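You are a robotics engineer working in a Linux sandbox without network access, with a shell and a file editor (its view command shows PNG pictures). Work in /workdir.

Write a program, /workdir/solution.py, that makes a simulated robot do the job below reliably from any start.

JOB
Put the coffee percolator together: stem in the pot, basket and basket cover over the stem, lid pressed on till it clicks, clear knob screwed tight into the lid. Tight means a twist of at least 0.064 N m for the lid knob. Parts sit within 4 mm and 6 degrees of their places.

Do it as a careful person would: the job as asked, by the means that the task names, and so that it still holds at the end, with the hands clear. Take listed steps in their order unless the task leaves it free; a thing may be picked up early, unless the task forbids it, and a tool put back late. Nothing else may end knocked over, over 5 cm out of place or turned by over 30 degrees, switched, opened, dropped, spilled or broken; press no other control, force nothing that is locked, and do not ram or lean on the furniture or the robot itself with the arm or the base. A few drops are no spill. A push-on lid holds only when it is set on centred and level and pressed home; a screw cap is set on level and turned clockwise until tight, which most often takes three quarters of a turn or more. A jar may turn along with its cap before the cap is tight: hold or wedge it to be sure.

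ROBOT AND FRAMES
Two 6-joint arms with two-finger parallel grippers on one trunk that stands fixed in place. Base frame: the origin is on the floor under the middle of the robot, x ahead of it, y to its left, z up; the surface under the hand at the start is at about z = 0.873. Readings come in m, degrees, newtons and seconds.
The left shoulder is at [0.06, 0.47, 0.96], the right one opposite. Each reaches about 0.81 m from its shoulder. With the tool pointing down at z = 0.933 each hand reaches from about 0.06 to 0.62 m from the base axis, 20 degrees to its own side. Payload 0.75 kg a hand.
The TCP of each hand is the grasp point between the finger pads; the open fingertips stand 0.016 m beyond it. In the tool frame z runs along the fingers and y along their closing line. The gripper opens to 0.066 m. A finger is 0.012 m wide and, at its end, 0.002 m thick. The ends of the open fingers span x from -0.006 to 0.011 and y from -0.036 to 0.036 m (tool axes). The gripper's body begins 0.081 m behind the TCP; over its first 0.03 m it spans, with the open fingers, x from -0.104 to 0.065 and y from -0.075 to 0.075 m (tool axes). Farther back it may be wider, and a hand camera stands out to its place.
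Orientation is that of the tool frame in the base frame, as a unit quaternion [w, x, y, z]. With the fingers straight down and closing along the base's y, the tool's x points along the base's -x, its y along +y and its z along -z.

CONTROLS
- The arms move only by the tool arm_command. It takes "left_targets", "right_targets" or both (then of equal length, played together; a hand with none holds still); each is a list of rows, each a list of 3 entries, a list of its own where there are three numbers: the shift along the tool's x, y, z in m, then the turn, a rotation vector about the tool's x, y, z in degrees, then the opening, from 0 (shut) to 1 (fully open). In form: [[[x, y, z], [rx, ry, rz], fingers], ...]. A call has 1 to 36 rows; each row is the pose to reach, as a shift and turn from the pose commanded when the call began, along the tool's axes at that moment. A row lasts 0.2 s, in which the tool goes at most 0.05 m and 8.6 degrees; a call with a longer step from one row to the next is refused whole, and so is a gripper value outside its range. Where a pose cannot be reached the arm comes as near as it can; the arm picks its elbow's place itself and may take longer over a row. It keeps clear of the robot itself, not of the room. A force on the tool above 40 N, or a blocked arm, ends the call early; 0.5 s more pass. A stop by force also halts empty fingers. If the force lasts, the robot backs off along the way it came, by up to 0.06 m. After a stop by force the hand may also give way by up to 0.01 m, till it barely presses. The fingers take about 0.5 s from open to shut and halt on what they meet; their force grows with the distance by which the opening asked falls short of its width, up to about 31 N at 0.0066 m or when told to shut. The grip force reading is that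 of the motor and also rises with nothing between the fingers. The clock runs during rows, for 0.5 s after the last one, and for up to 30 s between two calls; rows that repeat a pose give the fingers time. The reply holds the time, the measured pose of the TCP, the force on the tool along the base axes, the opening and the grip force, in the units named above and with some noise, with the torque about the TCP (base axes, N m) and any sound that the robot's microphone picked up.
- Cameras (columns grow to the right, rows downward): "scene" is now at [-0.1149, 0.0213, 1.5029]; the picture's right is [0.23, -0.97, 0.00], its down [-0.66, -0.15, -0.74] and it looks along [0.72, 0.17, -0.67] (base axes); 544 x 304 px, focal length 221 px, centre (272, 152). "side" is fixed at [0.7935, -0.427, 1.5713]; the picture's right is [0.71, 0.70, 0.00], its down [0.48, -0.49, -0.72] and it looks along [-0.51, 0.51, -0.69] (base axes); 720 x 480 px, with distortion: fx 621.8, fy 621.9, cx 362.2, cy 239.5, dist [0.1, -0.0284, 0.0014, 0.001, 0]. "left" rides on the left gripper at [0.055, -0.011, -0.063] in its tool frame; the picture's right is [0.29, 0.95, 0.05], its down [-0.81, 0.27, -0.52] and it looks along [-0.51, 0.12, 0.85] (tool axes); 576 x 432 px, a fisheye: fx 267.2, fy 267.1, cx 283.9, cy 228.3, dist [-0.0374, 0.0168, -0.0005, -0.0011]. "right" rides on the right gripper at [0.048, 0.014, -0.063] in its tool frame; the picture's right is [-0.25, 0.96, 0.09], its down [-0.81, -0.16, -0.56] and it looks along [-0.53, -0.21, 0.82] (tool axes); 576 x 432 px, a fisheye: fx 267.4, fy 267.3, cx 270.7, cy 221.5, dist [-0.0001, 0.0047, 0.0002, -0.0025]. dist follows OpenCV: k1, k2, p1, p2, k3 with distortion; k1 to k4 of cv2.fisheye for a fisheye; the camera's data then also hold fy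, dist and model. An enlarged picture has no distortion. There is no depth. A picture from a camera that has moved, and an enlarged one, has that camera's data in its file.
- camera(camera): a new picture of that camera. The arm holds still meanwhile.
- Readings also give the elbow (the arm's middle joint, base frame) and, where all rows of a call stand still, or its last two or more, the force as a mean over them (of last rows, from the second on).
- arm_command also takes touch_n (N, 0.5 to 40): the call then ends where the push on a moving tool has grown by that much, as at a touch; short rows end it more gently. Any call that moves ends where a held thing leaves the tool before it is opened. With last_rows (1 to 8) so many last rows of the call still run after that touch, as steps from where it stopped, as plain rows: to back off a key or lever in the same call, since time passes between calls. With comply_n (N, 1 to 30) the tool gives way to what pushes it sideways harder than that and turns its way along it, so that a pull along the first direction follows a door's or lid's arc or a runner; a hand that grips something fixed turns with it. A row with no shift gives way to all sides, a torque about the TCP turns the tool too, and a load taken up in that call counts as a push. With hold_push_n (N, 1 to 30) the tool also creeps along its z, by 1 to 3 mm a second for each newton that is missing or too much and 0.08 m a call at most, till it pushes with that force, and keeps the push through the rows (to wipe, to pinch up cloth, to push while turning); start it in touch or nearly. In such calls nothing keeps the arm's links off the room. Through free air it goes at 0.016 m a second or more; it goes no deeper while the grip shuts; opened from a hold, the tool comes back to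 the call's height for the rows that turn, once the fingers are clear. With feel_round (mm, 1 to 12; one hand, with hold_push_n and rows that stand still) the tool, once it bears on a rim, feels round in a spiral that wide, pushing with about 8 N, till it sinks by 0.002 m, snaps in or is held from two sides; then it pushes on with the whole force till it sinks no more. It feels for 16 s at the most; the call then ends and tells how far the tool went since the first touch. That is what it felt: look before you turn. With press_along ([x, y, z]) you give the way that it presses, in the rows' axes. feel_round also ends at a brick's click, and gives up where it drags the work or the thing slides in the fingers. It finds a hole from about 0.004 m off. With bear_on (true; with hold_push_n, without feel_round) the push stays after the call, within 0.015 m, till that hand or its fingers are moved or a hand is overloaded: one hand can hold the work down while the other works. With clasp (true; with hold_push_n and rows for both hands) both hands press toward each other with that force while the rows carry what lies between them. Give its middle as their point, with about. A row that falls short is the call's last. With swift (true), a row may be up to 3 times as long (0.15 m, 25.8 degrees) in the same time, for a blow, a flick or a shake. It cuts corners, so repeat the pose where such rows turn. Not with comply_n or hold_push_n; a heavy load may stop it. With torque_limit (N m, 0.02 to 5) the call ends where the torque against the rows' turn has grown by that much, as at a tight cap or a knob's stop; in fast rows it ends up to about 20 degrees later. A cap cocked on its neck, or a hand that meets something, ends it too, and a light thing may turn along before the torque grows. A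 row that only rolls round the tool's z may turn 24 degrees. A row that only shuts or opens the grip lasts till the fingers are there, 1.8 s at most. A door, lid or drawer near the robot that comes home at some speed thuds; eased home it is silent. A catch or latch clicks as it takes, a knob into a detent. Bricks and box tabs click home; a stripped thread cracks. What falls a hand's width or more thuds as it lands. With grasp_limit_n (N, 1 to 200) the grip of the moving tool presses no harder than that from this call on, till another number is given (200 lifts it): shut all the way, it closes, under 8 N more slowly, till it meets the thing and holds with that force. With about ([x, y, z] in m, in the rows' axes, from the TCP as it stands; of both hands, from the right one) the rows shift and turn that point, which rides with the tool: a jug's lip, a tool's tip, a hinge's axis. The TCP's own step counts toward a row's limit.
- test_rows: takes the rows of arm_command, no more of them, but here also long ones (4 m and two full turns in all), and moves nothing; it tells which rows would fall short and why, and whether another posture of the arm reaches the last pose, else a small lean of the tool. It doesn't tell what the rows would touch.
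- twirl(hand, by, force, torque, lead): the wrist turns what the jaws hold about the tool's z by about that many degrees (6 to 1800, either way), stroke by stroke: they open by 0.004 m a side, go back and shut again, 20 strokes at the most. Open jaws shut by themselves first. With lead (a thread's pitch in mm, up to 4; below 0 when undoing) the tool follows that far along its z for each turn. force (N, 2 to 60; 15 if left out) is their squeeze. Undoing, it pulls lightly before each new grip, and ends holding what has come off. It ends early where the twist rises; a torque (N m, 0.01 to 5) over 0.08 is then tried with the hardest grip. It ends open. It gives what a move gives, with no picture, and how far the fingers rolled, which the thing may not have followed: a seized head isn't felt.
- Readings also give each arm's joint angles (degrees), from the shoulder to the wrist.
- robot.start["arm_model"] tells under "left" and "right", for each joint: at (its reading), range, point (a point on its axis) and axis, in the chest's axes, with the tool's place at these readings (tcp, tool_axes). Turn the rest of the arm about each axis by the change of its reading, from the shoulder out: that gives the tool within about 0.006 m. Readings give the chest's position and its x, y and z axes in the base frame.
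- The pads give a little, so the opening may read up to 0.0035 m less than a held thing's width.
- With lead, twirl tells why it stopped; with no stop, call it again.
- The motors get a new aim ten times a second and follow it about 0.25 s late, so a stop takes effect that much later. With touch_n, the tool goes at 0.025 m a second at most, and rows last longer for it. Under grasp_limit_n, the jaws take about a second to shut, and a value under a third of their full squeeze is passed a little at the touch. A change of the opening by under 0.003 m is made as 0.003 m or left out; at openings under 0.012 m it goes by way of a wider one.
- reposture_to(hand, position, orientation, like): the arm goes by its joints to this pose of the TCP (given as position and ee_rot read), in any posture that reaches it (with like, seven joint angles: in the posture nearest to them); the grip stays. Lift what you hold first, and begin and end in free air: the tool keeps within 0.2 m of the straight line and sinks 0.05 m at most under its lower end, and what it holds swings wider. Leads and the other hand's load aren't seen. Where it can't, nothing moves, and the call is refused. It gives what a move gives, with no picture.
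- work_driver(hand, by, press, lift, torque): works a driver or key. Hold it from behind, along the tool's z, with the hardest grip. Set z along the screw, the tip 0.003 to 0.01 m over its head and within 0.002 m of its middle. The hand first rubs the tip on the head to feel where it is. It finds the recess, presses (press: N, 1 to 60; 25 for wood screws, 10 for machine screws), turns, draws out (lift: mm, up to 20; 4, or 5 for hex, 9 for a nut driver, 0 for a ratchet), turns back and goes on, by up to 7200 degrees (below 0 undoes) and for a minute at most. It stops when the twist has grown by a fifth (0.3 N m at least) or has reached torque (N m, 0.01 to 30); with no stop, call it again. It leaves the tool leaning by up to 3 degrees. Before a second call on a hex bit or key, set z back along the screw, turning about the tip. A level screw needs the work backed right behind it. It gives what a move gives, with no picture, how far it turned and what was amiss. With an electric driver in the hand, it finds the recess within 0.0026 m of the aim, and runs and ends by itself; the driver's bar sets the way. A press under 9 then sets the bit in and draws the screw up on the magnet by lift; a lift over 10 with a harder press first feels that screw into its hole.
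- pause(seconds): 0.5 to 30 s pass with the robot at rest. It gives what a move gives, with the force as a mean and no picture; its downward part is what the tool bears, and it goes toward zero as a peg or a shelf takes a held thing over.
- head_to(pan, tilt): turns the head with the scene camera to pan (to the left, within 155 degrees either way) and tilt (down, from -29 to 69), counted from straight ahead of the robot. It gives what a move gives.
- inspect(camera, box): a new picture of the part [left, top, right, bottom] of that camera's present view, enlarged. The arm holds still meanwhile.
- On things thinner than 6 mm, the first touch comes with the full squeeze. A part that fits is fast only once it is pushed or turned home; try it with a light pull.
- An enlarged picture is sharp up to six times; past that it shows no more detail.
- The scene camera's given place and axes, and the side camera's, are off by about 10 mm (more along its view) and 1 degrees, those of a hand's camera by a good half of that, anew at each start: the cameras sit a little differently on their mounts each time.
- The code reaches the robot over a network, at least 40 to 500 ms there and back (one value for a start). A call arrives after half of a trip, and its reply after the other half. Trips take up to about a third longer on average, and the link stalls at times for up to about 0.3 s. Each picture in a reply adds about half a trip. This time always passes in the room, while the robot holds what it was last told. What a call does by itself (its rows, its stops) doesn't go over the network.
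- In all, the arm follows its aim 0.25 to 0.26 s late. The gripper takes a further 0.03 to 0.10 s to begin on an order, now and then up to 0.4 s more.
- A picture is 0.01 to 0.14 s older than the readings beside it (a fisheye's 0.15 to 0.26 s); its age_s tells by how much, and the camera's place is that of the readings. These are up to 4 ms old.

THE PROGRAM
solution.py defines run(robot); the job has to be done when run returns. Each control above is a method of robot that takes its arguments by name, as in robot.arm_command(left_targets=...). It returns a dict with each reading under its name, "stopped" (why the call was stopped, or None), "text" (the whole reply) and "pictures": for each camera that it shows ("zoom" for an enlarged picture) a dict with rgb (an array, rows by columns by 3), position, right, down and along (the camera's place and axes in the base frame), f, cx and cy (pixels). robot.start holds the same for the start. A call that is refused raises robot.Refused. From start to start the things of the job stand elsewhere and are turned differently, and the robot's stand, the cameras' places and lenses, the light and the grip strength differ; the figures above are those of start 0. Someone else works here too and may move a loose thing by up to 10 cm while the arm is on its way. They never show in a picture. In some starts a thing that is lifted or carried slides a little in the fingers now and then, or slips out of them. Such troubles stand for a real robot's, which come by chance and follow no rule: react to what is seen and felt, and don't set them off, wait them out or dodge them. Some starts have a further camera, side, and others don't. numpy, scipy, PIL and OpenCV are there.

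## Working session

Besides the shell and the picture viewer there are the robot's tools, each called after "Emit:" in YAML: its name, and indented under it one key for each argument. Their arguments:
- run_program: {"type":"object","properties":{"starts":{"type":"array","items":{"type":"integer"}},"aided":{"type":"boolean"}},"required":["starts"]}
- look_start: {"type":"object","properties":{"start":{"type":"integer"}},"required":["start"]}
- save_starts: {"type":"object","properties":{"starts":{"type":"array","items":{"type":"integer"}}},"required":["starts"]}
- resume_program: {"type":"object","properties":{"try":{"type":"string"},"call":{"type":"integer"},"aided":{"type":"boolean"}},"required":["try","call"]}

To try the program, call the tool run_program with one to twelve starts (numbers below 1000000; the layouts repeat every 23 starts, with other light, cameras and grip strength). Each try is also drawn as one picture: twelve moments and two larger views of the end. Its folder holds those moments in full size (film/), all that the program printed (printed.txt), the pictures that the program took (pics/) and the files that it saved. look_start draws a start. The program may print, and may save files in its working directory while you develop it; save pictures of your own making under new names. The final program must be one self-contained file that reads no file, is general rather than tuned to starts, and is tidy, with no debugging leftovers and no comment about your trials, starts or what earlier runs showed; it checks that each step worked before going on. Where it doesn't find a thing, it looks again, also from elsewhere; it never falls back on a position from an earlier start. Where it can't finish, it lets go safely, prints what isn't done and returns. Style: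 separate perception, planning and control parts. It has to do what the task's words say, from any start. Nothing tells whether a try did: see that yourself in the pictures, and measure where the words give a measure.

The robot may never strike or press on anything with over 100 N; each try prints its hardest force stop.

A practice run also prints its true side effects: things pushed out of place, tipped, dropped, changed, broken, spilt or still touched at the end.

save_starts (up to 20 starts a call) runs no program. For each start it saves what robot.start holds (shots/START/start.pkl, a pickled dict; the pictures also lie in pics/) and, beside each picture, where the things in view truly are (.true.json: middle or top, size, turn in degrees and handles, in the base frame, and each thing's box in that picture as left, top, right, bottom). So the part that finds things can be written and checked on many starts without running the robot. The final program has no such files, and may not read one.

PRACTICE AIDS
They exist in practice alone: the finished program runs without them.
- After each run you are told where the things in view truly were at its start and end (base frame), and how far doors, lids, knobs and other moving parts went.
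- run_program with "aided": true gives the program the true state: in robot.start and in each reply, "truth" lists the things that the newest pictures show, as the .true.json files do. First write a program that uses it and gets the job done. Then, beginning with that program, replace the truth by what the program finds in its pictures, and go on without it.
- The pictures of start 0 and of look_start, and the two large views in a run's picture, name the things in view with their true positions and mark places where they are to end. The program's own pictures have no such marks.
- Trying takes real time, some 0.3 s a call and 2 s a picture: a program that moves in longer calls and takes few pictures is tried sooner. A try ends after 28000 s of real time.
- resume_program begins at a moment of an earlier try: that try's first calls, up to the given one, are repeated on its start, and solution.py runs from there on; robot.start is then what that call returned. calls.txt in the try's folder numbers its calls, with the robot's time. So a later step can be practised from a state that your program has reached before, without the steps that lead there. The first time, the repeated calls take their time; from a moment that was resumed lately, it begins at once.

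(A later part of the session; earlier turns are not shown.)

```bash
cd /workdir && cat src/j_arm.py src/k_hand.py
```

```text
# ---------------------------------------------------------------------------
# Control: one arm
# ---------------------------------------------------------------------------

FULL_GAP = 0.066
SAG = np.array([0, 0.165, 0.147, 1.05, 1.0, 0]) * DEG
FRICTION = np.array([0.27, 0.22, 0.35, 0.17, 0.13, 0.3]) * DEG
FRICTION_PER_LOAD = np.array([0, 0.07, 0, 0, 0, 0]) * DEG
COMPLIANCE = np.array([0.29, 0.29, 0.29, 1.15, 1.15, 1.15]) * DEG
SCATTER_ONWARD = np.array([0.08, 0.10, 0.13, 0.15, 0.15, 0.15]) * DEG
SCATTER_BACK = np.array([0.12, 0.22, 0.33, 0.17, 0.17, 0.17]) * DEG


class Trouble(Exception):
    """A step did not go as it should."""


class Missing(Trouble):
    """A part is not where it was believed to be."""

    def __init__(self, name):
        super().__init__(f"the {name} is not where it was expected")
        self.name = name


class Arm:
    """Moves one arm in the calibrated frame, allowing for the sag and friction of its joints."""

    def __init__(self, robot, side, calibration):
        self.robot, self.side, self.calibration = robot, side, calibration
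        self.chain = calibration.chains[side]
        self.sounds = []
        self.read(robot.start)
        self.opening = self.gap
        self.sense, self.friction = np.zeros(6), FRICTION.copy()
        self.resync()

    def read(self, reply):
        self.reply = reply
        q = np.array(reply[self.side + "_joint angles"])[JOINTS] * DEG
        place = self.chain.forward(q).p
        J = self.chain.jacobian(q, place)[:3]
        miss = reply[self.side + "_position"] - place
        self.q = q + J.T @ np.linalg.solve(J @ J.T + 0.04 * np.eye(3), miss)
        self.gap = reply[self.side + "_finger_gap"]
        self.sounds += re.findall(r"[a-z]+", str(reply.get("heard") or ""))

    def resync(self):
        """Guesses the motors' aim afresh, after the robot has changed it by itself."""
        self.aim, self.unsure = self.q + self.lag(self.q, 0), np.ones(6, bool)

    def lag(self, q, sense):
        load = self.chain.gravity(q)
        return sense * (self.friction + FRICTION_PER_LOAD * abs(load)) - SAG * load

    @property
    def tool(self):
        return self.calibration.tool(self.side, self.q)

    def joints_for(self, tool):
        q = self.chain.inverse(tool)
        if q is None:
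            raise Trouble(f"the {self.side} arm cannot reach {np.round(tool.p, 3)}")
        return q - self.calibration.offsets(self.side)

    def send(self, aims, **options):
        """Plays rows through these aims of the motors."""
        base = self.chain.forward(self.aim).inverse()
        poses = [base @ self.chain.forward(aim) for aim in aims]
        fingers = float(np.clip(self.opening / FULL_GAP, 0, 1))
        rows = [[pose.p.tolist(), (turn_vector(pose.R) / DEG).tolist(), fingers] for pose in poses]
        self.read(self.robot.arm_command(**{self.side + "_targets": rows}, **options))
        self.aim = aims[-1]
        if self.reply["stopped"]:
            self.resync()
            raise Trouble(f"the {self.side} arm was stopped: {self.reply['stopped']}")

    def rows_between(self, a, b, pace):
        step = self.chain.forward(a).step_to(self.chain.forward(b))
        share = max(norm(step[:3]) / pace, norm(step[3:]) / (7 * DEG), abs(b - a).max() / (8 * DEG))
        if share <= 1:
            return [b]
        marks = np.linspace(a, b, int(np.ceil(1.1 * share)) + 1)
        return [row for p, q in zip(marks, marks[1:]) for row in self.rows_between(p, q, 1.2 * pace)]

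    def follow(self, path, pace=0.025, free=True):
        """Goes through a path of joint angles, by at most pace a row."""
        start, last, aims = self.q, self.q, [self.aim]
        for q in path:
            moving = abs(q - last) > 0.04 * DEG
            self.sense = np.where(moving, np.sign(q - last), self.sense)
            last = np.where(moving, q, last)
            aim = np.where(moving, q + self.lag(q, self.sense), aims[-1])
            aims += self.rows_between(aims[-1], aim, pace)
        aims = aims[1:] + aims[-1:]
        for first in range(0, len(aims), 36):
            self.send(aims[first:first + 36])
        if free:
            self.learn_lag(last != start, abs(self.q - start) > 0.3 * DEG)

    def learn_lag(self, driven, moved):
        """Takes in how far the driven joints came to rest behind their aim."""
        surplus = driven * (self.aim - self.q - self.lag(self.q, self.sense))
        lesson = 0.25 * surplus * ~self.unsure
        self.aim = self.aim - np.where(self.unsure, surplus, lesson)
        self.friction = np.clip(self.friction + self.sense * lesson, FRICTION - 0.25 * DEG,
                                FRICTION + 0.25 * DEG)
        self.unsure &= ~moved

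    def line(self, goal, pace=0.02, free=True):
        """Takes the tool straight to a pose."""
        self.follow([self.joints_for(pose) for pose in poses_between(self.tool, goal)], pace, free)

    def miss(self, goal, point):
        """Shift of a point of the tool, and turn, that are left to the goal."""
        return np.r_[goal.to_world(point) - self.tool.to_world(point), self.tool.step_to(goal)[3:]]

    def nudge(self, goal, point, across, height, free=True):
        """One small move toward the goal, by those joints that promise the least error."""
        weights = 1 / np.r_[across, across, height, [1.2 * DEG] * 3]
        miss = self.miss(goal, point) * weights
        J = self.chain.jacobian(self.q + self.calibration.offsets(self.side), self.tool.to_world(point))
        J *= weights[:, None]
        options = []
        for used in lattice(*[[0, 1]] * 6)[1:]:
            A = J * used
            step = np.linalg.solve(A.T @ A + np.eye(6) / (3 * DEG) ** 2, A.T @ miss)
            scatter = np.where(step * self.sense > 0, SCATTER_ONWARD, SCATTER_BACK)
            left = norm(miss - A @ step)
            options.append((left > 0.75 * norm(miss), left ** 2 + ((A * scatter) ** 2).sum(), step))
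        self.follow([self.q + min(options, key=lambda option: option[:2])[2]], 3 * MM, free)

    def settle(self, goal, point, across, height, tries=8):
        """Corrects till a point of the tool is where the goal has it; returns what is left."""
        for _ in range(tries):
            miss = self.miss(goal, point)
            if norm(miss[:2]) < across and abs(miss[2]) < height and norm(miss[3:]) < 2 * DEG:
                break
            self.nudge(goal, point, across, height)
        return self.miss(goal, point)[:3]

    def grip(self, opening, **options):
        self.opening = opening
        self.send([self.aim] * 3, **options)

    def pushing(self, q, point, force):
        """The aim at which the arm, held up at q, pushes straight down on a point with that force."""
        lever = self.chain.jacobian(q + self.calibration.offsets(self.side), point)[2]
        return q + self.lag(q, 0) - COMPLIANCE * lever * force

    def twist(self):
        """The torque about the vertical that the tool feels."""
        return self.reply[self.side + "_wrist_torque"][2]
# ---------------------------------------------------------------------------
# Control: going places and looking
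# ---------------------------------------------------------------------------

class Scout:
    """An arm with its camera: goes places and looks at parts."""

    def __init__(self, robot, world, arm):
        self.world, self.arm, self.calibration = world, arm, world.calibration
        self.camera = Camera(robot, arm.side, world.calibration, arm)
        self.planner = Planner(world, arm)
        self.rest = self.planner.rest
        self.load, self.held, self.calibrated = None, None, False

    def route(self, goal):
        return self.planner.pilot(max(self.arm.gap, self.arm.opening), self.held).route(self.arm.tool, goal)

    def travel(self, *goals):
        """Goes to the first of the goals that there is a clear way to."""
        route = next(filter(None, map(self.route, goals)), None)
        if route is None:
            raise Trouble(f"the {self.arm.side} arm has no clear way")
        self.arm.follow([self.arm.joints_for(pose) for pose in route], 0.02 if self.held else 0.035)

    def park(self):
        if norm(self.arm.tool.p - self.rest.p) > 0.04:
            turned = [Pose(self.rest.p, turn(UP * angle) @ self.arm.tool.R) for angle in (0, 0.7, -0.7, 1.5, -1.5)]
            self.travel(*(turned if self.held else [self.rest]))

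    def face(self, target, but=None, earlier=(), distances=(0.2, 0.25, 0.3)):
        """Goes to where the camera shows a point."""
        screens = self.world.neighbours(but)
        views = self.planner.viewpoints(self.camera.mount, target, distances, screens, earlier)
        self.travel(*itertools.islice(views, 4))

    def own_screens(self, but=None):
        """What of the hand and its load may hide a part."""
        tool = self.arm.tool
        fingers = [Block(tool.to_world(corners), 1.5 * MM) for corners in finger_corners(self.arm.gap)]
        return fingers + ([Body(self.held.shape, tool @ self.held.pose)] if self.load not in (None, but) else [])

    def screens(self, but):
        return self.own_screens(but) + self.world.screens(but)

    def shows(self, name):
        """Whether the middle of a part is in open view."""
        eye, body = self.camera.pose, self.world.body(name)
        middle = body.at(body.shape.pivot)
        return (angle_between(eye.axis, middle - eye.p) < 33 * DEG
                and not hidden(middle[None], eye.p, self.screens(name))[0])

    def sight(self, name, reach, pose=None, tilt=3 * DEG):
        """Takes a picture of where a part should be; returns it with the sighting, or with None."""
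        guess = Body(self.world.shape(name), pose or self.world.poses[name])
        shot, screens = self.camera.look(guess.extent(), 0.7 * reach), self.screens(name)
        sighting = locate(shot, guess, screens, reach, tilt)
        sure = sighting.score > (0.42 if guess.shape.clear else 0.52) and sighting.shown > 0.2
        return shot, sighting if sure else None

    def check_place(self, name, reach=0.015):
        """Looks at a part from here, and returns how far it is from where it was believed to be."""
        world, believed = self.world, self.world.poses[name]
        landmark, height = world.landmark(name)
        sighting = self.sight(landmark, reach)[1]
        if not sighting or angle_between(sighting.pose.axis, believed.axis) > 10 * DEG:
            raise Missing(name)
        pose = stood_up(sighting, world.counter + height) if world.stands(believed) else sighting.pose
        world.put(name, pose.shifted(-UP * height))
        return norm(world.poses[name].p - believed.p)

    def calibrate(self, views):
        """Calibrates camera and arm on the fingers, and on the standing parts as seen from several sides."""
        world, calibration, earlier = self.world, self.calibration, []
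        for gap in (0.03, FULL_GAP):
            self.arm.grip(gap)
            self.camera.calibrate_mount()
        names = [name for name in ["pot", *world.loose()] if world.stands(world.poses[name]) and name != "knob"]
        names.sort(key=lambda name: self.planner.reach(world.poses[name].p))
        near = [name for name in names if self.planner.reach(world.poses[name].p) < 0.75] or names[:1]
        for first in itertools.islice(itertools.cycle(near), views):
            self.face(world.body(first).at(world.shape(first).height / 2), first, earlier, (0.22, 0.28))
            earlier.append(self.arm.q)
            for name in [first] + [name for name in names if name != first and self.shows(name)][:2]:
                doubt = self.camera.doubt(world.poses[name].p)
                shot, sighting = self.sight(name, np.clip(3.5 * doubt, 0.015, 0.05))
                if sighting and sighting.shown > 0.55 and likeness(shot, sighting, self.screens(name)) > 1:
                    calibration.add_standing(name, shot, sighting)
                    world.adopt_marks()
        calibration.marks.clear()
        self.calibrated = True
```

```bash
cd /workdir && cat src/i_plans.py
```

```text
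# ---------------------------------------------------------------------------
# Planning: grips, viewpoints and places on the counter
# ---------------------------------------------------------------------------

# For each part: height of the fingertips and width of what they close on (mm), range of the pitch (degrees).
GRIPS = {"pot": (119, 2.7, -50, 60), "stem": (118, 7.7, 0, 55), "basket": (28, 13.5, -30, 40),
         "cover": (10.5, 15.4, -40, 45), "lid": (23, 36.3, -40, 40), "knob": (9, 30.1, -50, 50)}
RIM_RADIUS = 48.5
# What each part goes into, or over.
MATES = {"stem": "pot", "basket": "stem", "cover": "stem", "lid": "pot", "knob": "lid"}
YAWS = np.arange(-180, 180, 10) * DEG


def opening_for(world, name):
    return world.length(GRIPS[name][1]) + 0.017


def holds(world, name):
    """The ways to hold an upright part: a cost, and the part in the tool frame."""
    tips, _, least, most = GRIPS[name]
    back = 4 * MM if name in ("cover", "lid") else 7 * MM
    for pitch in np.arange(least, most + 1, 5) * DEG:
        for side in (-1, 1) if name == "pot" else (0,):
            pads = [0, side * world.length(RIM_RADIUS),
                    world.length(tips) + back * np.cos(pitch) + 4 * MM * abs(np.sin(pitch))]
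            R = attitude(0, pitch)
            tool = Pose(pads - R @ [PAD_MIDDLE, 0, FINGERTIP - back], R)
            yield (pitch / (40 * DEG)) ** 2, Body(world.shape(name), tool.inverse())


def carrying(held, foot, yaw):
    """The tool pose that has the held part upright, with its foot at that place."""
    R = turn(UP * yaw) @ swing(DOWNWARD @ held.pose.axis, UP) @ DOWNWARD
    return Pose(foot - R @ held.pose.p, R)


def grip_foot(world, name):
    """Where the foot of a part would be if it stood upright under the place where it is gripped."""
    tips = world.length(GRIPS[name][0])
    return world.body(name).at(tips) - UP * tips


def hover_height(world):
    """The height at which a part's foot is well clear of the assembly."""
    return max(world.poses[name].p[2] + world.shape(name).height for name in world.assembly()) + 0.016


def shortfall(value, wanted):
    return np.maximum(0.0, 1 - value / wanted) ** 2


def distance_to_way(points, start, ends):
    """How far points lie from the straight ways from start to ends."""
    way = ends - start
    share = (((points - start) * way).sum(-1) / np.maximum((way * way).sum(-1), 1e-12)).clip(0, 1)
    return norm(start + way * share[..., None] - points)


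class Planner:
    """Chooses poses for one arm, while the other one is at rest."""

    def __init__(self, world, arm):
        self.world, self.arm, self.chain = world, arm, arm.chain
        self.rest = Pose(self.chain.shoulder * [1, 0.85, 1] + [0.22, 0, 0.19], attitude(0, 0))

    def room(self, names, tallest=np.inf):
        """A room with these parts, the other hand, and the clutter up to some height."""
        world = self.world
        tubes = [tube for name in names if name in world.poses for tube in tubes_of(world, name)]
        clutter = np.minimum(world.worktop.clutter, [np.inf] * 4 + [world.counter + tallest])
        for name, pose in world.poses.items():
            clutter = clutter[norm(clutter[:, :2] - pose.p[:2]) > world.shape(name).radius + 0.025]
        return Room(world.counter, tubes + list(clutter), np.r_[self.rest.p * [1, -1, 1] + UP * 0.08, 0.11])

    def pilot(self, gap, load=None, ignored=(), tallest=np.inf):
        return Pilot(self.chain, self.room(set(self.world.poses) - set(ignored), tallest), gap, load)

    def reach(self, points):
        return norm((points - self.chain.shoulder)[..., :2])

    def strain(self, tool):
        """How awkward a tool pose is for the arm."""
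        q = self.chain.inverse(tool)
        if q is None or abs(tool.p[1]) > abs(self.chain.shoulder[1]):
            return np.inf
        leeway = min((q - self.chain.limits[0]).min(), (self.chain.limits[1] - q).min())
        return (4 * shortfall(self.chain.slack(tool), 0.05) + 4 * shortfall(leeway, 20 * DEG)
                + 4 * shortfall(q[4], 40 * DEG) + 0.03 * abs(q - self.arm.q)[5] + 0.1 * q[3] ** 2)

    def approach_costs(self, held, foot, rise, gap, close):
        """For each of YAWS, the cost of coming down by rise to that foot; the hand may come close to some parts."""
        tight = Pilot(self.chain, self.room(close, tallest=-1), gap)
        wide, wary = self.pilot(gap, ignored=close, tallest=0.03), self.pilot(gap, ignored=close)
        costs = np.full(len(YAWS), np.inf)
        for k, yaw in enumerate(YAWS):
            tool = carrying(held, foot, yaw)
            strain = max(self.strain(tool), self.strain(tool.shifted(UP * rise)))
            if strain < np.inf and (near := tight.clearance(tool)) > 0:
                far = wary.clearance(tool)
                if far > 3 * MM or wide.clearance(tool) > 3 * MM:
                    costs[k] = strain + 4 * shortfall(max(far, -5 * MM), 0.025) + 2 * shortfall(near, 4 * MM)
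        return costs

    def standing_costs(self, name, held, foot):
        in_pot = norm((foot - self.world.poses["pot"].p)[:2]) < 0.05
        close = [name] + self.world.assembly() * bool(in_pot)
        return self.approach_costs(held, foot, 0.04, opening_for(self.world, name), close)

    def fitting(self, name, held):
        """Cost, yaw, and height over its seat at which a held part is best let go."""
        world, options = self.world, []
        for drop in (0, 0.007, 0.014) if name == "basket" else (0,):
            foot = world.seat(name).p + UP * drop
            rise = hover_height(world) + 0.005 - foot[2]
            costs = self.approach_costs(held, foot, rise, opening_for(world, name) - 0.007, world.assembly())
            options.append((costs.min() + 80 * drop, YAWS[costs.argmin()], drop))
        return min(options)

    def grip(self, name, spot=None):
        """The hold and yaw by which to take a part to a spot, or else into the pot; None if there is none."""
        best = (np.inf, None)
        for cost, held in sorted(holds(self.world, name), key=lambda hold: hold[0]):
            if cost < best[0]:
                picks = self.standing_costs(name, held, grip_foot(self.world, name))
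                cost += picks.min()
            if cost < best[0]:
                cost += self.fitting(name, held)[0] if spot is None else min(self.standing_costs(name, held, spot))
            if cost < best[0]:
                best = (cost, (held, YAWS[picks.argmin()]))
        return best

    def gets_at(self, name):
        """Whether the arm can take a part where it is."""
        return any(self.standing_costs(name, held, grip_foot(self.world, name)).min() < 5
                   for _, held in sorted(holds(self.world, name), key=lambda hold: -hold[0]))

    def rim_grip(self, spot):
        """The hold and yaw by which to draw the pot to a spot; None if there is none."""
        best, foot = (np.inf, None), self.world.poses["pot"].p
        pilot = self.pilot(0.02, ignored=self.world.assembly())
        for lean, held in sorted(holds(self.world, "pot"), key=lambda hold: hold[0]):
            if lean > best[0]:
                break
            costs = 0.5 * lean + self.standing_costs("pot", held, foot)
            for cost, yaw in zip(costs, YAWS):
                start, end = carrying(held, foot, yaw), carrying(held, spot, yaw)
                cost += self.strain(end.shifted(UP * 0.04))
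                if cost < best[0] and pilot.passable(start, poses_between(start, end, 0.02), lambda tool: 5 * MM):
                    best = (cost, (held, yaw))
        return best[1]

    def viewpoints(self, mount, target, distances, screens, earlier):
        """Tool poses that show the target clear of the fingers; first those near, and unlike the earlier ones."""
        pilot, options = self.pilot(self.arm.gap), []
        weights = np.array([1.5, 1, 1, 1.5, 1, 0.5])
        for yaw, pitch, distance in lattice(YAWS[::2], np.arange(-45, 31, 15) * DEG, distances):
            R = attitude(yaw, pitch)
            tool = Pose(target - R @ mount.to_world(unit([0, -0.4, 1]) * distance), R)
            eye, cost = tool.to_world(mount.p), 0.3 * self.strain(tool)
            if cost == np.inf or unit(eye - target)[2] < 0.5 or hidden(target[None], eye, screens)[0]:
                continue
            q = self.chain.inverse(tool)
            novelty = min([norm((q - other) * weights) for other in earlier] + [1.6])
            options.append((cost + 0.25 * norm((q - self.arm.q) * weights) - novelty + 3 * distance, tool))
        options.sort(key=lambda option: option[0])
        return (tool for _, tool in options if pilot.clearance(tool) > 0.03)

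    def asides(self, mount, held, hover, marks):
        """Tool poses beside the hover pose; first those from which hand and load hide the fewest marks."""
        own = [Block(corners, 3 * MM) for corners in finger_corners(self.arm.gap) + [held.extent()]]
        pilot, options = self.pilot(self.arm.gap, held), []
        for angle, offset, rise in lattice(YAWS[::3], np.arange(0.03, 0.13, 0.015), [0.005, 0.03, 0.06]):
            tool = hover.shifted(heading(angle) * offset + UP * rise)
            eye = tool @ mount
            seen = unit(marks - eye.p) @ eye.axis > np.cos(40 * DEG)
            seen &= ~hidden(tool.to_local(marks), mount.p, own)
            cost = angle_between(UP, eye.p - marks.mean(axis=0)) ** 2 + 4 * (offset + rise)
            options.append((cost + 0.3 * self.strain(tool) + 5 * shortfall(seen.mean(), 1), tool))
        options.sort(key=lambda option: option[0])
        return (tool for cost, tool in options if cost < np.inf and pilot.clearance(tool) > 0.01)

    def search_spots(self, eye):
        """Places from above which to search the counter; first those hidden from the eye."""
        spots = self.spots(0.02)
        reach = np.minimum(self.reach(spots), self.reach(spots * [1, -1, 1]))
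        spots = spots[reach < 0.72]
        unseen = hidden(spots, eye, self.world.screens())
        apart = norm(spots - self.world.poses["pot"].p)
        return spots[best_apart(spots, np.where(apart > 0.1, unseen - abs(apart - 0.14), -np.inf), 0.15, 8)]

    def pot_spots(self, wanted, limit):
        """Good places to draw the pot to, or leave it at: their costs, and the parts that are in the way."""
        world, foot = self.world, self.world.poses["pot"].p
        radius, worktop = world.shape("pot").radius, world.worktop
        spots = np.vstack([foot, self.spots(radius + 0.015)])
        narrowest = worktop.room_at(np.linspace(foot, spots, 12)).min(axis=0)
        spots = spots[narrowest >= min(radius, worktop.room_at(foot) - 5 * MM)]
        reach, length = self.reach(spots), norm(spots - foot)
        costs = 8 * (reach - wanted).clip(0) + 5 * (reach > limit) + 1.5 * length + 0.25 * (length > 0)
        blocked = {}
        for name in world.loose():
            part, girth = world.poses[name].p, world.shape(name).radius
            blocked[name] = (norm(spots - part) < radius + max(girth + 0.02, 0.055)) & (length > 0)
            for out, size in ((0, radius), (0.075, 0.02), (-0.058, 0.012)):
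                point = part - heading(world.handle) * out
                needed = min(girth + size + 0.012, norm(point - foot) - 1 * MM)
                blocked[name] |= distance_to_way(point, foot, spots) < needed
            costs += np.where(blocked[name], 1.0, 8 * shortfall(norm(spots - part), 0.15))
        return [(costs[i], spots[i], [name for name in blocked if blocked[name][i]])
                for i in best_apart(spots, -costs, 0.04, 8) + [0]]

    def spots(self, room):
        """Places with that much bare counter round them, not too near the shoulder."""
        worktop = self.world.worktop
        spots = worktop.points.reshape(*worktop.SHAPE, 3)[::2, ::2].reshape(-1, 3)
        spots = spots[(worktop.room_at(spots) > room) & (self.reach(spots) > 0.33)]
        return np.c_[spots[:, :2], np.full(len(spots), self.world.counter)]

    def free_spots(self, name, taker, pot_spot):
        """Costs and places for a part that this arm and the taker reach, off the pot's way to its spot."""
        world, girth = self.world, self.world.shape(name).radius
        spots = self.spots(girth + 0.015)
        costs = 2 * norm(spots - world.poses[name].p) + 2 * shortfall(world.worktop.room_at(spots) - girth, 0.05)
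        for out, size in ((0, 0.055), (0.075, 0.02)):
            apart = distance_to_way(spots - heading(world.handle) * out, world.poses["pot"].p, pot_spot)
            costs += 40 * shortfall(apart - size - max(girth, 0.035), 0.045)
        for other in set(world.loose()) - {name}:
            costs += 40 * shortfall(norm(spots - world.poses[other].p) - world.shape(other).radius - girth, 0.03)
        far = sum(100 * (planner.reach(spots) - 0.5).clip(0) ** 2 for planner in (self, taker, taker))
        return [(costs[i], spots[i]) for i in best_apart(spots, -costs - far, 0.04, 10) if costs[i] < 12]

    def relocation(self, name, taker, pot_spot):
        """Cost and spot of the best move of a part by this arm, to where the taker can fit it from."""
        world, best = self.world, (np.inf, None)
        for cost, spot in self.free_spots(name, taker, pot_spot):
            if cost < best[0]:
                cost += self.grip(name, spot)[0]
            if cost < best[0]:
                later = world.foreseen({name: spot, "pot": pot_spot})
                cost += Planner(later, taker.arm).grip(name, spot)[0]
            if cost < best[0]:
                best = (cost, spot)
        return best


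def plan_pot_move(planners, names, wanted, limit):
    """Where the first arm is to draw the pot to fit these parts, and what has to be moved before."""
    world = planners[0].world

    def stranded(state, parts):
        return {name for name in set(parts) & set(state.loose())
                if not any(Planner(state, planner.arm).gets_at(name) for planner in planners)}

    stuck, best = stranded(world, world.loose()), (np.inf, world.poses["pot"].p, [])
    for cost, spot, blockers in planners[0].pot_spots(wanted, limit):
        if cost < best[0] and (norm(spot - world.poses["pot"].p) == 0 or planners[0].rim_grip(spot)):
            cut_off = stranded(world.foreseen({"pot": spot}), names) - set(blockers)
            cost += len(cut_off) + 3 * len(cut_off & stuck) + 100 * len(stuck & set(blockers))
            if cost < best[0]:
                best = (cost, spot, blockers + sorted(cut_off - stuck))
    return best[1:]
```

```bash
cd /workdir && cat src/f_world.py src/f_eyes.py src/e_search.py
```

```text
# ---------------------------------------------------------------------------
# Perception: what is believed about the parts
# ---------------------------------------------------------------------------

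ORDER = ["stem", "basket", "cover", "lid", "knob"]
# Height of each part's foot over that of the pot when it has been set in, in mm.
SEATS = {"pot": 0.0, "stem": 3.5, "basket": 67.2, "cover": 107.3, "lid": 127.2, "knob": 157.5}


class World:
    """Where the parts were last seen, and which of them are in the pot."""

    def __init__(self, calibration):
        self.calibration = calibration
        self.poses, self.fitted = {}, []
        self.handle, self.worktop = 0.0, None

    @property
    def counter(self):
        return self.calibration.counter

    def length(self, drawn):
        """A length of the drawings (mm) as it is on these parts (m)."""
        return drawn * MM * self.calibration.scale

    def shape(self, name):
        return SHAPES[name].scaled(self.calibration.scale)

    def body(self, name):
        return Body(self.shape(name), self.poses[name])

    def standing(self, place):
        return Pose([place[0], place[1], self.counter])

    def stands(self, pose):
        """Whether a part at this pose stands upright on the counter."""
        return pose.axis[2] > np.cos(6 * DEG) and abs(pose.p[2] - self.counter) < 0.02

    def seat(self, name):
        return self.poses["pot"].shifted(UP * self.length(SEATS[name]))

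    def assembly(self):
        return ["pot", *self.fitted]

    def landmark(self, name):
        """The part by which to find that one, and how high it sits: a lid hides most of its pot."""
        return ("lid", self.length(SEATS["lid"])) if name == "pot" and "lid" in self.fitted else (name, 0.0)

    def loose(self):
        return [name for name in self.poses if name not in self.assembly()]

    def screens(self, but=None):
        """What may hide a part."""
        screens = [self.body(name) for name in self.poses if name != but]
        return screens + handle_and_spout(self.body("pot"), self.handle)

    def neighbours(self, name):
        """What may hide a part that has been moved."""
        return list(map(self.body, self.loose())) if name == "pot" else self.screens(name)

    def put(self, name, pose):
        """Notes where a part is; what is in the pot goes along with it."""
        if name == "pot":
            for inside in self.fitted:
                self.poses[inside] = self.poses[inside].shifted(pose.p - self.poses["pot"].p)
        self.poses[name] = pose

    def adopt_marks(self):
        """Takes over the places of the parts that the calibration has been done on."""
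        for name, mark in self.calibration.marks.items():
            self.put(name, self.standing(self.calibration.state[mark:mark + 2]))

    def foreseen(self, spots):
        """The world as it will be with some parts at other spots."""
        later = copy.copy(self)
        later.poses = dict(self.poses)
        for name, spot in spots.items():
            later.put(name, Pose(spot))
        return later

    def in_pot(self, name):
        """Whether a part is in or on the pot, fitted or not."""
        body = self.body(name)
        return norm((body.at(body.shape.height / 2) - self.poses["pot"].p)[:2]) < self.shape("pot").radius


def point_at_height(sighting, mark, height):
    """The point at mark on a sighted part's axis, its depth weighed against the height it should have."""
    point = sighting.at(mark)
    ray = unit(point - sighting.eye.p)
    vagueness = ray @ np.linalg.inv(sighting.weight[:5, :5] + np.eye(5))[:3, :3] @ ray
    vagueness += (norm(point - sighting.eye.p) * 0.25 * MM / sighting.shape.radius) ** 2
    return point + ray * ray[2] * (height - point[2]) * vagueness / (vagueness * ray[2] ** 2 + (1 * MM) ** 2)


def stood_up(sighting, level):
    """The upright pose, at about that level, that a sighting speaks for."""
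    mark = sighting.shape.pivot if sighting.shape.height < 0.14 * sighting.shape.scale else 0.1
    return Pose(point_at_height(sighting, mark, level + mark) - UP * mark)
# ---------------------------------------------------------------------------
# Perception: taking pictures
# ---------------------------------------------------------------------------

class Shot(View):
    """A view together with the readings at which it was taken."""

    def __init__(self, picture, camera, q, bracket, calibration):
        super().__init__(picture, calibration.eye(camera, q, bracket))
        self.camera, self.q, self.bracket = camera, q, bracket


def joined(first, second, axis):
    """Two adjoining pictures as one, the second brought to the brightness of the first."""
    ours, theirs = np.take(first, [-2, -1], axis).mean(axis), np.take(second, [0, 1], axis).mean(axis)
    bright = theirs.mean(axis=1) >= 0.9 * np.median(theirs.mean(axis=1))
    gain = np.median((ours[bright] + 1) / (theirs[bright] + 1), axis=0)
    return np.concatenate([first, (second * gain).clip(0, 255).astype(np.uint8)], axis)


class Camera:
    """The scene camera, or that of an arm."""

    def __init__(self, robot, name, calibration, arm=None):
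        self.robot, self.name, self.calibration, self.arm = robot, name, calibration, arm
        self.adopt(robot.start["pictures"].get(name) or self.picture())

    def picture(self):
        return self.robot.camera(camera=self.name)["pictures"][self.name]

    def adopt(self, picture):
        self.lens, self.bracket = picture, self.bracket_of(picture)
        self.size = np.array(picture["rgb"].shape[1::-1])

    def bracket_of(self, picture):
        carrier = self.arm.chain.forward(self.q) if self.arm else Pose()
        return carrier.inverse() @ camera_pose(picture)

    @property
    def q(self):
        return self.arm.q if self.arm else None

    @property
    def mount(self):
        return self.bracket @ self.calibration.mount(self.name)

    @property
    def pose(self):
        return self.calibration.eye(self.name, self.q, self.bracket)

    def doubt(self, point):
        return self.calibration.doubt(self.name, self.q, self.pose, point)

    def pixels(self, local):
        """Where points in the camera's frame lie in its plain picture."""
        lens, local = self.lens, np.atleast_2d(local)
        if lens.get("model") == "fisheye":
            angle = np.arctan2(norm(local[:, :2]), local[:, 2])
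            bent = angle * np.polyval([*lens["dist"][3::-1], 1], angle ** 2)
            flat = unit(local[:, :2]) * bent[:, None]
        else:
            flat = local[:, :2] / np.maximum(local[:, 2:], 0.01)
        return flat * [lens["f"], lens.get("fy", lens["f"])] + [lens["cx"], lens["cy"]]

    def zoom(self, box):
        return self.robot.inspect(camera=self.name, box=[int(round(b)) for b in box])["pictures"]["zoom"]

    def shot(self, picture):
        return Shot(picture, self.name, self.q, self.bracket_of(picture), self.calibration)

    def overview(self):
        """The middle of the view, put together from four enlarged pictures."""
        middle, size = self.size // 2 + [10, 8], self.size // 4
        tiles = [self.zoom(np.r_[corner, corner + size]) for corner in middle + lattice([-1, 0], [-1, 0]) * size]
        rows = [joined(left["rgb"], right["rgb"], 1) for left, right in (tiles[:2], tiles[2:])]
        return self.shot(dict(tiles[0], rgb=joined(*rows, 0)))

    def wide(self):
        """The widest picture that is of use."""
        return self.shot(self.zoom(np.tile(self.size // 2, 2) + [-180, -196, 180, 164]))

    def look(self, points, margin):
        """An enlarged picture of some points, with a margin (in m) round them."""
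        local = self.pose.to_local(points)
        pixels, pad = self.pixels(local), margin * self.lens["f"] / norm(local)[:, None]
        limit = np.minimum(self.size / 2, 185 if self.arm else np.inf)
        first, last = self.size / 2 - limit, self.size / 2 + limit
        low = np.clip((pixels - pad).min(axis=0), first, last - 40)
        high = np.clip((pixels + pad).max(axis=0), low + 40, last)
        return self.shot(self.zoom(np.r_[low, high]))

    def calibrate_mount(self):
        """Finds how a hand's camera sits on its bracket, from where it sees the fingers."""
        shot = self.shot(self.zoom(self.size[[0, 1, 0, 1]] * [0.2, 0.23, 0.78, 0.97]))
        shot.pose = shot.bracket @ self.calibration.mount(self.name)
        fingers = locate(shot, Body(Fingers(self.arm.gap), Pose()), [], 16 * MM, 0.5 * DEG, 20 * MM)
        if fingers.score > 0.45:
            self.calibration.add_fingers(shot, fingers)
# ---------------------------------------------------------------------------
# Perception: searching the counter for the parts and for free room
# ---------------------------------------------------------------------------

def scan(view, shape, rest, middle, reach, screens):
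    """Scores and poses of the likeliest places for a shape that rests so, within reach of middle."""
    cell = np.clip(0.1 * norm(view.pose.p - middle), 0.03, 0.08)
    ticks = np.arange(-np.ceil(reach / cell), np.ceil(reach / cell) + 1) * cell
    places, scores = [], []
    for centre in lattice(ticks, ticks, [0]) + middle:
        if norm(centre - middle) > reach + cell / 2 or not view.holds(view.project(centre), -20):
            continue
        points, tangents = Body(shape, rest.shifted(centre)).outline(view.pose.p)
        stride = len(points) // 90 + 1
        points, tangents = points[::stride], tangents[::stride]
        density = view.pixels_per_metre(centre)
        spread = max(1.2, max(0.05 * shape.radius, 1 * MM) * density)
        side = np.linspace(-cell / 2, cell / 2, int(cell * density / (1.3 * spread)) + 1, endpoint=False)
        shifts = lattice(side, side, [0])
        slants = view.slant_of(view.trace(points, tangents)[1])
        scores.append(view.agreement(view.project(points + shifts[:, None]), slants, spread).mean(axis=1))
        places.append(centre + shifts)
    if not places:
        return []
    places, scores = np.vstack(places), np.hstack(scores)
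    scores[hidden(places + rest.to_world(UP * shape.height / 2), view.pose.p, screens)] = -np.inf
    return [(scores[i], rest.shifted(places[i])) for i in best_apart(places, scores, 0.015, 12)]


def faintness(view, body):
    """Near 1 where the body's place has the colour of its surroundings, as a clear thing has."""
    middle = body.at(body.shape.height / 2)
    ticks = np.linspace(-1.4, 1.4, 15) * body.shape.radius * view.pixels_per_metre(middle)
    colours = np.log(sample(view.image, (view.project(middle) + lattice(ticks, ticks))[None])[0] + 10)
    contrast = np.percentile(abs(colours - np.median(colours, axis=0)).mean(axis=1), 70)
    return np.exp(-(contrast / 0.21) ** 4)


def likeness(view, sighting, screens):
    """How much a sighting looks like the real part: above 1 it is to be believed."""
    points, tangents, shown = view.open_outline(sighting, screens)
    if shown < 0.35:
        return 0.0
    pixels, normals = view.trace(points, tangents)
    spread = max(1.0, 0.5 * MM * view.pixels_per_metre(sighting.pose.p))
    evidence = (view.agreement(pixels, view.slant_of(normals), spread).mean() + sighting.score)
    evidence *= min(1.0, 0.7 + shown / 2)
    return evidence * faintness(view, sighting) / 0.8 if sighting.shape.clear else evidence / 1.15


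def find(view, shape, rests, middle, reach, screens, depth):
    """The best believable sighting of a shape in one of these resting poses, or None."""
    guesses = [(score, Body(shape, pose)) for rest in rests
               for score, pose in scan(view, shape, rest, middle, reach, screens)]
    guesses.sort(key=lambda guess: -guess[0] * (faintness(view, guess[1]) if shape.clear else 1))
    sightings = [locate(view, body, screens, 5 * MM, depth=depth) for _, body in guesses[:3 + len(rests) // 4]]
    best = max(sightings, key=lambda sighting: likeness(view, sighting, screens), default=None)
    return best if best and likeness(view, best, screens) > 1 else None


def find_handle(view, pot, screens):
    """The bearing of the pot's handle, and the length of its edges that bear it out."""
    bearings, lengths = np.arange(-180, 180, 2) * DEG, []
    for angle in bearings:
        line = handle_line(pot, angle)
        tangents = np.tile(unit(np.gradient(line, axis=0)), (2, 1))
        points = np.tile(line, (2, 1))
        sides = np.repeat([-HANDLE_RADIUS, HANDLE_RADIUS], len(line))[:, None]
        points += sides * unit(np.cross(tangents, points - view.pose.p))
        pixels, normals = view.trace(points, tangents)
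        shown = view.holds(pixels) & ~hidden(points, view.pose.p, [pot, *screens])
        fit = view.agreement(pixels, view.slant_of(normals), 1.5 * MM * view.pixels_per_metre(line[0]))
        lengths.append((fit - 0.35) @ shown * norm(line[1] - line[0]))
    return bearings[np.argmax(lengths)], max(lengths)


def disc(radius):
    return cv2.getStructuringElement(cv2.MORPH_ELLIPSE, (2 * radius + 1, 2 * radius + 1))


class Worktop:
    """Where the counter is bare but for the parts, and what else may stand on it."""

    CELL, CORNER, SHAPE = 4 * MM, np.array([0.14, -0.5]), (180, 275)
    TALLEST = 0.11

    def __init__(self, view, counter, parts, screens):
        cells = np.indices(self.SHAPE).reshape(2, -1).T
        self.points = np.c_[cells * self.CELL + self.CORNER, np.full(len(cells), counter)]
        apart = np.min([norm(self.points[:, :2] - part.pose.p[:2]) - part.shape.radius for part in parts], axis=0)
        screens = screens + [Block(part.extent()) for part in parts if part.shape.height < 0.1]
        behind = hidden(self.points, view.pose.p, screens).reshape(self.SHAPE)
        plain = self.plain(view, apart) | (apart < 0).reshape(self.SHAPE)
        bare = cv2.morphologyEx(plain | cv2.dilate(behind.astype(np.uint8), disc(3)), cv2.MORPH_CLOSE, disc(3))
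        within = cv2.fillConvexPoly(np.zeros_like(bare), cv2.convexHull(cv2.findNonZero(plain)), 1)
        self.distance = cv2.distanceTransform(np.pad(bare & within, 1), cv2.DIST_L2, 5)[1:-1, 1:-1] * self.CELL
        self.clutter = self.carve(within & (1 - bare), view.pose.p, counter)

    def plain(self, view, apart):
        """The cells of the even surface that the parts stand on."""
        soft = np.log(cv2.GaussianBlur(view.image, (0, 0), 1.2) + 25)
        slope = np.hypot(cv2.Sobel(soft, -1, 1, 0), cv2.Sobel(soft, -1, 0, 1)).mean(axis=2) / 8
        slope -= cv2.morphologyEx(slope, cv2.MORPH_OPEN, disc(5))
        pixels = view.project(self.points).reshape(*self.SHAPE, 2)
        even = (sample(cv2.dilate(slope, disc(2)), pixels) < 0.01) & view.holds(pixels)
        count, labels = cv2.connectedComponents(cv2.erode(even.astype(np.uint8), disc(2)))
        votes = np.bincount(labels.ravel(), (apart > 0) & (apart < 0.03), count) * (np.arange(count) > 0)
        colours = sample(soft, pixels)
        tone = np.median(colours[labels == votes.argmax()], axis=0)
        shades = {label: np.median(colours[labels == label], axis=0) - tone for label in np.flatnonzero(votes > 8)}
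        kept = [label for label, shade in shades.items() if np.ptp(shade) < 0.12 and abs(shade.mean()) < 0.7]
        return cv2.dilate(np.isin(labels, kept).astype(np.uint8), disc(3))

    def carve(self, taken, eye, counter):
        """Columns (x, y, 0, radius, top) that hold whatever else stands on the counter."""
        taken = cv2.morphologyEx(taken, cv2.MORPH_OPEN, disc(2))
        feet = self.points.reshape(*self.SHAPE, 3)[::4, ::4][taken[::4, ::4] > 0]
        tops = np.full(len(feet), self.TALLEST)
        for height in np.arange(self.TALLEST, 0, -0.005):
            shadows = eye + (feet - eye) * (eye[2] - counter) / (eye[2] - counter - height)
            tops[self.room_at(shadows) > 0] = height
        return np.c_[feet[:, :2], np.tile([0, 3 * self.CELL], (len(feet), 1)), counter + tops]

    def room_at(self, points):
        """How far the bare counter extends round each point."""
        cells = np.rint((points[..., :2] - self.CORNER) / self.CELL).astype(int)
        return self.distance[tuple(np.moveaxis(cells.clip(0, np.array(self.SHAPE) - 1), -1, 0))]
```

```bash
cd /workdir && cat src/g_kinematics.py src/h_paths.py
```

```text
# ---------------------------------------------------------------------------
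# Planning: the arm's kinematics
# ---------------------------------------------------------------------------

JOINTS = [0, 1, 3, 4, 5, 6]


class Chain:
    """Waist, shoulder, elbow and a spherical wrist, sized from the arm model."""

    def __init__(self, start, side):
        model = start["arm_model"][side]
        points = np.array(model["point"]) + start["chest position"]
        upper = points[3] - points[1]
        self.shoulder = points[1]
        self.mirror = np.sign(model["axis"][0][2])
        self.upper = norm(upper)
        self.fore = norm(points[5] - points[3])
        self.hand = norm(np.array(model["tcp"]) - model["point"][5])
        self.crank = angle_between(upper, UP) * np.sign(upper[0]) - model["at"][1] * DEG
        self.limits = np.array(model["range"])[JOINTS].T * DEG

    def skeleton(self, q):
        """Elbow, wrist and tool pose at the joint angles q."""
        out = heading(self.mirror * q[0])
        lean, slope = q[1] + self.crank, q[1] + q[2]
        elbow = self.shoulder + self.upper * (out * np.sin(lean) + UP * np.cos(lean))
        wrist = elbow + self.fore * (out * np.sin(slope) + UP * np.cos(slope))
        R = (turn([0, 0, self.mirror * q[0]]) @ turn([0, slope, 0])
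             @ turn([0, 0, self.mirror * q[3]]) @ turn([0, q[4], 0])
             @ turn([0, 0, self.mirror * q[5]]))
        return elbow, wrist, Pose(wrist + self.hand * R[:, 2], R)

    def forward(self, q):
        return self.skeleton(q)[2]

    def slack(self, tool):
        """How much farther the arm could stretch at this tool pose."""
        return self.upper + self.fore - norm(tool.p - self.hand * tool.axis - self.shoulder)

    def inverse(self, tool):
        """Joint angles for a tool pose, elbow up; None where it is out of reach."""
        span = tool.p - self.hand * tool.axis - self.shoulder
        cosine = (span @ span - self.upper ** 2 - self.fore ** 2) / (2 * self.upper * self.fore)
        if abs(cosine) > 0.99:
            return None
        bend = np.arccos(cosine)
        lean = (np.arctan2(norm(span[:2]), span[2])
                - np.arctan2(self.fore * np.sin(bend), self.upper + self.fore * cosine))
        W = (turn([0, 0, bearing(span)]) @ turn([0, lean + bend, 0])).T @ tool.R
        q = np.array([self.mirror * bearing(span), lean - self.crank, bend + self.crank,
                      self.mirror * np.arctan2(W[1, 2], W[0, 2]), np.arccos(min(W[2, 2], 1.0)),
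                      self.mirror * np.arctan2(W[2, 1], -W[2, 0])])
        within = np.all(q > self.limits[0] + 2 * DEG) and np.all(q < self.limits[1] - 2 * DEG)
        return q if within else None

    def hinges(self, q):
        """A point on each joint's axis, and that axis."""
        elbow, wrist, tool = self.skeleton(q)
        across, fore = heading(self.mirror * q[0] + np.pi / 2), unit(wrist - elbow)
        axes = [self.mirror * UP, across, across, self.mirror * fore,
                turn(self.mirror * q[3] * fore) @ across, self.mirror * tool.axis]
        return np.array([self.shoulder] * 2 + [elbow] + [wrist] * 3), np.array(axes)

    def jacobian(self, q, point):
        """Shift of a point that rides on the tool, and the tool's turn, for each joint's turn."""
        origins, axes = self.hinges(q)
        return np.c_[np.cross(axes, point - origins), axes].T

    def gravity(self, q):
        """Rough torque of the arm's own weight on each joint."""
        origins, axes = self.hinges(q)
        links = [(2, 7.8, origins[1:3].mean(0)), (3, 7.4, origins[2:4].mean(0)),
                 (6, 7.4, self.forward(q).to_world([-0.01, 0, -0.12]))]
        return sum((np.arange(6) < borne_by) * (np.cross(middle - origins, -weight * UP) * axes).sum(1)
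                   for borne_by, weight, middle in links)
# ---------------------------------------------------------------------------
# Planning: clearance and paths
# ---------------------------------------------------------------------------

PAD_MIDDLE, FINGERTIP = 2.4 * MM, 17.5 * MM
DOWNWARD = np.diag([-1.0, 1.0, -1.0])


def attitude(yaw, pitch):
    """Tool axes with level jaws; the fingers lean toward yaw by pitch, the camera behind them."""
    return turn([0, 0, yaw]) @ turn([0, -pitch, 0]) @ DOWNWARD


def yaw_of(tool):
    return bearing(tool.R[:, 1]) - np.pi / 2


def hand_balls(gap):
    """Balls (x, y, z, radius) that stand for the gripper, in the tool frame."""
    outline = np.array([(-70, -28, 22, 36), (-53, -28, 20, 30), (-36, -22, 18, 25), (17.5, -3, 7.5, 2)])
    levels = [[np.interp(z, outline[:, 0], column) for column in outline.T]
              for z in np.r_[np.arange(17.5, -43, -5), -52, -61, -70]]
    fingers = [(x, side * (y + gap / 2 / MM), z, 1) for z, back, front, thick in levels
               for x in (back, front) for y in (0, thick) for side in (-1, 1)]
    rail = [(x, y, -100, 22) for x in (-15, 15) for y in (-57, -30, 0, 30, 57)]
    housing = [(x, 0, z, 31) for x in (-50, -80) for z in (-108, -130)]
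    camera = [(55, y, -76, 20) for y in (-15, 15)]
    wrist = [(0, 0, z, 45) for z in (-135, -170, -200)]
    return np.array(fingers + rail + housing + camera + wrist) * MM


def body_balls(body):
    return np.c_[body.extent(), np.full(len(body.extent()), 1 * MM)]


# Each part as upright tubes (inner radius, outer radius, top), in mm.
TUBES = {"pot": [(47, 51, 135)], "stem": [(0, 39.5, 12), (0, 8.7, 64), (0, 3.9, 143)],
         "basket": [(37, 38.6, 44.4), (0, 6.8, 44.4)], "cover": [(0, 41.7, 7), (0, 7.8, 19.5)],
         "lid": [(0, 50, 13), (0, 38, 19), (0, 18.2, 33)], "knob": [(0, 15, 28.4)]}


def tubes_of(world, name):
    """Tubes (x, y, inner radius, outer radius, top) that hold a part where it is."""
    body = world.body(name)
    foot = body.pose.p
    if body.pose.axis[2] < 0.97:
        points = np.vstack([body.extent(), np.linspace(foot, body.at(body.shape.height), 9)])
        return [(x, y, 0, 8 * MM, z) for x, y, z in points]
    tubes = [(*foot[:2], inner, outer, foot[2] + top) for inner, outer, top in world.length(np.array(TUBES[name]))]
    if name == "pot":
        for out, radius, top in world.length(np.array([(-58, 12, 134), (62, 10, 128), (74, 11, 128), (86, 12, 126)])):
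            tubes.append((*(foot + heading(world.handle) * out)[:2], 0, radius, foot[2] + top))
    return tubes


class Room:
    """What a hand must keep off: the counter, upright tubes, and balls."""

    def __init__(self, counter, tubes, balls=()):
        self.counter = counter
        self.tubes = np.reshape(tubes, (-1, 5))
        self.balls = np.reshape(balls, (-1, 4))

    def clearance(self, balls):
        """The least gap to any of these balls; gaps over 0.05 m are not told apart."""
        points, radii = balls[:, None, :3], balls[:, 3:]
        low, high = (balls[:, :3] - radii).min(axis=0) - 0.05, (balls[:, :3] + radii).max(axis=0) + 0.05
        places, outer = self.tubes[:, :2], self.tubes[:, 3:4]
        tubes = self.tubes[(self.tubes[:, 4] > low[2])
                           & np.all((places + outer > low[:2]) & (places - outer < high[:2]), axis=1)]
        out = np.hypot(points[..., 0] - tubes[:, 0], points[..., 1] - tubes[:, 1])
        beside = np.maximum(out - tubes[:, 3], np.where(tubes[:, 2] > 0, tubes[:, 2] - out, -1))
        above = points[..., 2] - tubes[:, 4]
        to_tubes = np.hypot(beside.clip(0), above.clip(0)) + np.maximum(beside, above).clip(None, 0)
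        to_balls = norm(points - self.balls[:, :3]) - self.balls[:, 3]
        to_counter = np.where(radii > 5 * MM, points[..., 2] - self.counter, 1.0)
        return min((np.hstack([to_tubes, to_balls, to_counter]) - radii).min(), 0.05)


def arm_balls(chain, q, hand):
    """Balls of a whole arm in the base frame, given those of its hand."""
    elbow, wrist, tool = chain.skeleton(q)
    forearm = np.c_[np.linspace(wrist, elbow, 6)[1:], np.full(5, 0.04)]
    return np.vstack([np.c_[tool.to_world(hand[:, :3]), hand[:, 3]], forearm])


def sweep(start, goal, long_way):
    """Poses from start to goal that turn about the vertical, so that a held part stays upright."""
    swivel = wrap(yaw_of(goal) - yaw_of(start))
    swivel -= long_way * 2 * np.pi * (1 if swivel > 0 else -1)
    lean = turn_vector(turn(-UP * swivel) @ goal.R @ start.R.T)
    shift = goal.p - start.p
    count = int(max(norm(shift) / 0.018, np.hypot(swivel, norm(lean)) / (6 * DEG))) + 1
    return [Pose(start.p + shift * f, turn(UP * swivel * f) @ turn(lean * f) @ start.R)
            for f in np.arange(1, count + 1) / count]


class Pilot:
    """Finds clear ways for one arm with a given hand and load."""

    def __init__(self, chain, room, gap, load=None):
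        self.chain, self.room, self.load = chain, room, load
        self.hand = np.vstack([hand_balls(gap)] + ([body_balls(load)] if load else []))

    def clearance(self, tool):
        q = self.chain.inverse(tool)
        return -1.0 if q is None else self.room.clearance(arm_balls(self.chain, q, self.hand))

    def passable(self, start, poses, margin):
        last = self.chain.inverse(start)
        for tool in poses:
            q = self.chain.inverse(tool)
            if q is None or (last is not None and abs(q - last).max() > 35 * DEG):
                return False
            if self.room.clearance(arm_balls(self.chain, q, self.hand)) < margin(tool):
                return False
            last = q
        return True

    def raised(self, tool, height):
        """The pose lifted toward that height, as far as the arm reaches."""
        while tool.p[2] < height - 0.005 and self.chain.inverse(tool.shifted(UP * 0.015)) is not None:
            tool = tool.shifted(UP * 0.01)
        return tool

    def drawn_in(self, tool, height):
        """The pose at that height, nearer to the shoulder by as much as lets the hand turn there."""
        out = (tool.p - self.chain.shoulder) * [1, 1, 0]
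        rise = height - self.chain.hand * tool.axis[2] - self.chain.shoulder[2]
        stretch = np.sqrt(max((self.chain.upper + self.chain.fore - 0.03) ** 2 - rise ** 2, 0))
        reach = max(stretch - self.chain.hand * norm(tool.axis[:2]), 0.3)
        return Pose(np.r_[(self.chain.shoulder + unit(out) * min(norm(out), reach))[:2], height], tool.R)

    def legs(self, start, goal):
        yield sweep(start, goal, long_way=False)
        a, b = self.chain.inverse(start), self.chain.inverse(goal)
        if a is None or b is None:
            return
        if abs(b - a)[5] > 120 * DEG:
            yield sweep(start, goal, long_way=True)
        if not self.load:
            count = int((abs(b - a) * [3, 3, 2, 1, 1, 1]).max() / (6 * DEG)) + 2
            yield [self.chain.forward(q) for q in np.linspace(a, b, count)[1:]]

    def detours(self, start, goal):
        yield []
        level = max(start.p[2], goal.p[2])
        for height in level + np.array([0, 0.03, 0.06, 0.1, 0.14, 0.18, 0.22]):
            ends = self.raised(start, height), self.raised(goal, height)
            near = [self.drawn_in(end, height) for end in ends]
            for middle in ([], near[:1], near[1:], near):
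                yield [ends[0], *middle, ends[1]]

    def route(self, start, goal):
        """Tool poses from start to goal, or None. Only near its ends may the way be narrow."""
        ends = [(end, self.clearance(end) - 2 * MM) for end in (start, goal)]
        for wanted in (0.025, 0.012):
            def margin(tool):
                return min([wanted] + [max(room, -0.02) + 0.3 * norm((tool.p - end.p)[:2])
                                       for end, room in ends])

            for stops in self.detours(start, goal):
                poses = []
                for a, b in zip([start] + stops, stops + [goal]):
                    leg = next((way for way in self.legs(a, b) if self.passable(a, way, margin)), None)
                    if leg is None:
                        break
                    poses += leg
                else:
                    return poses
        return None
```

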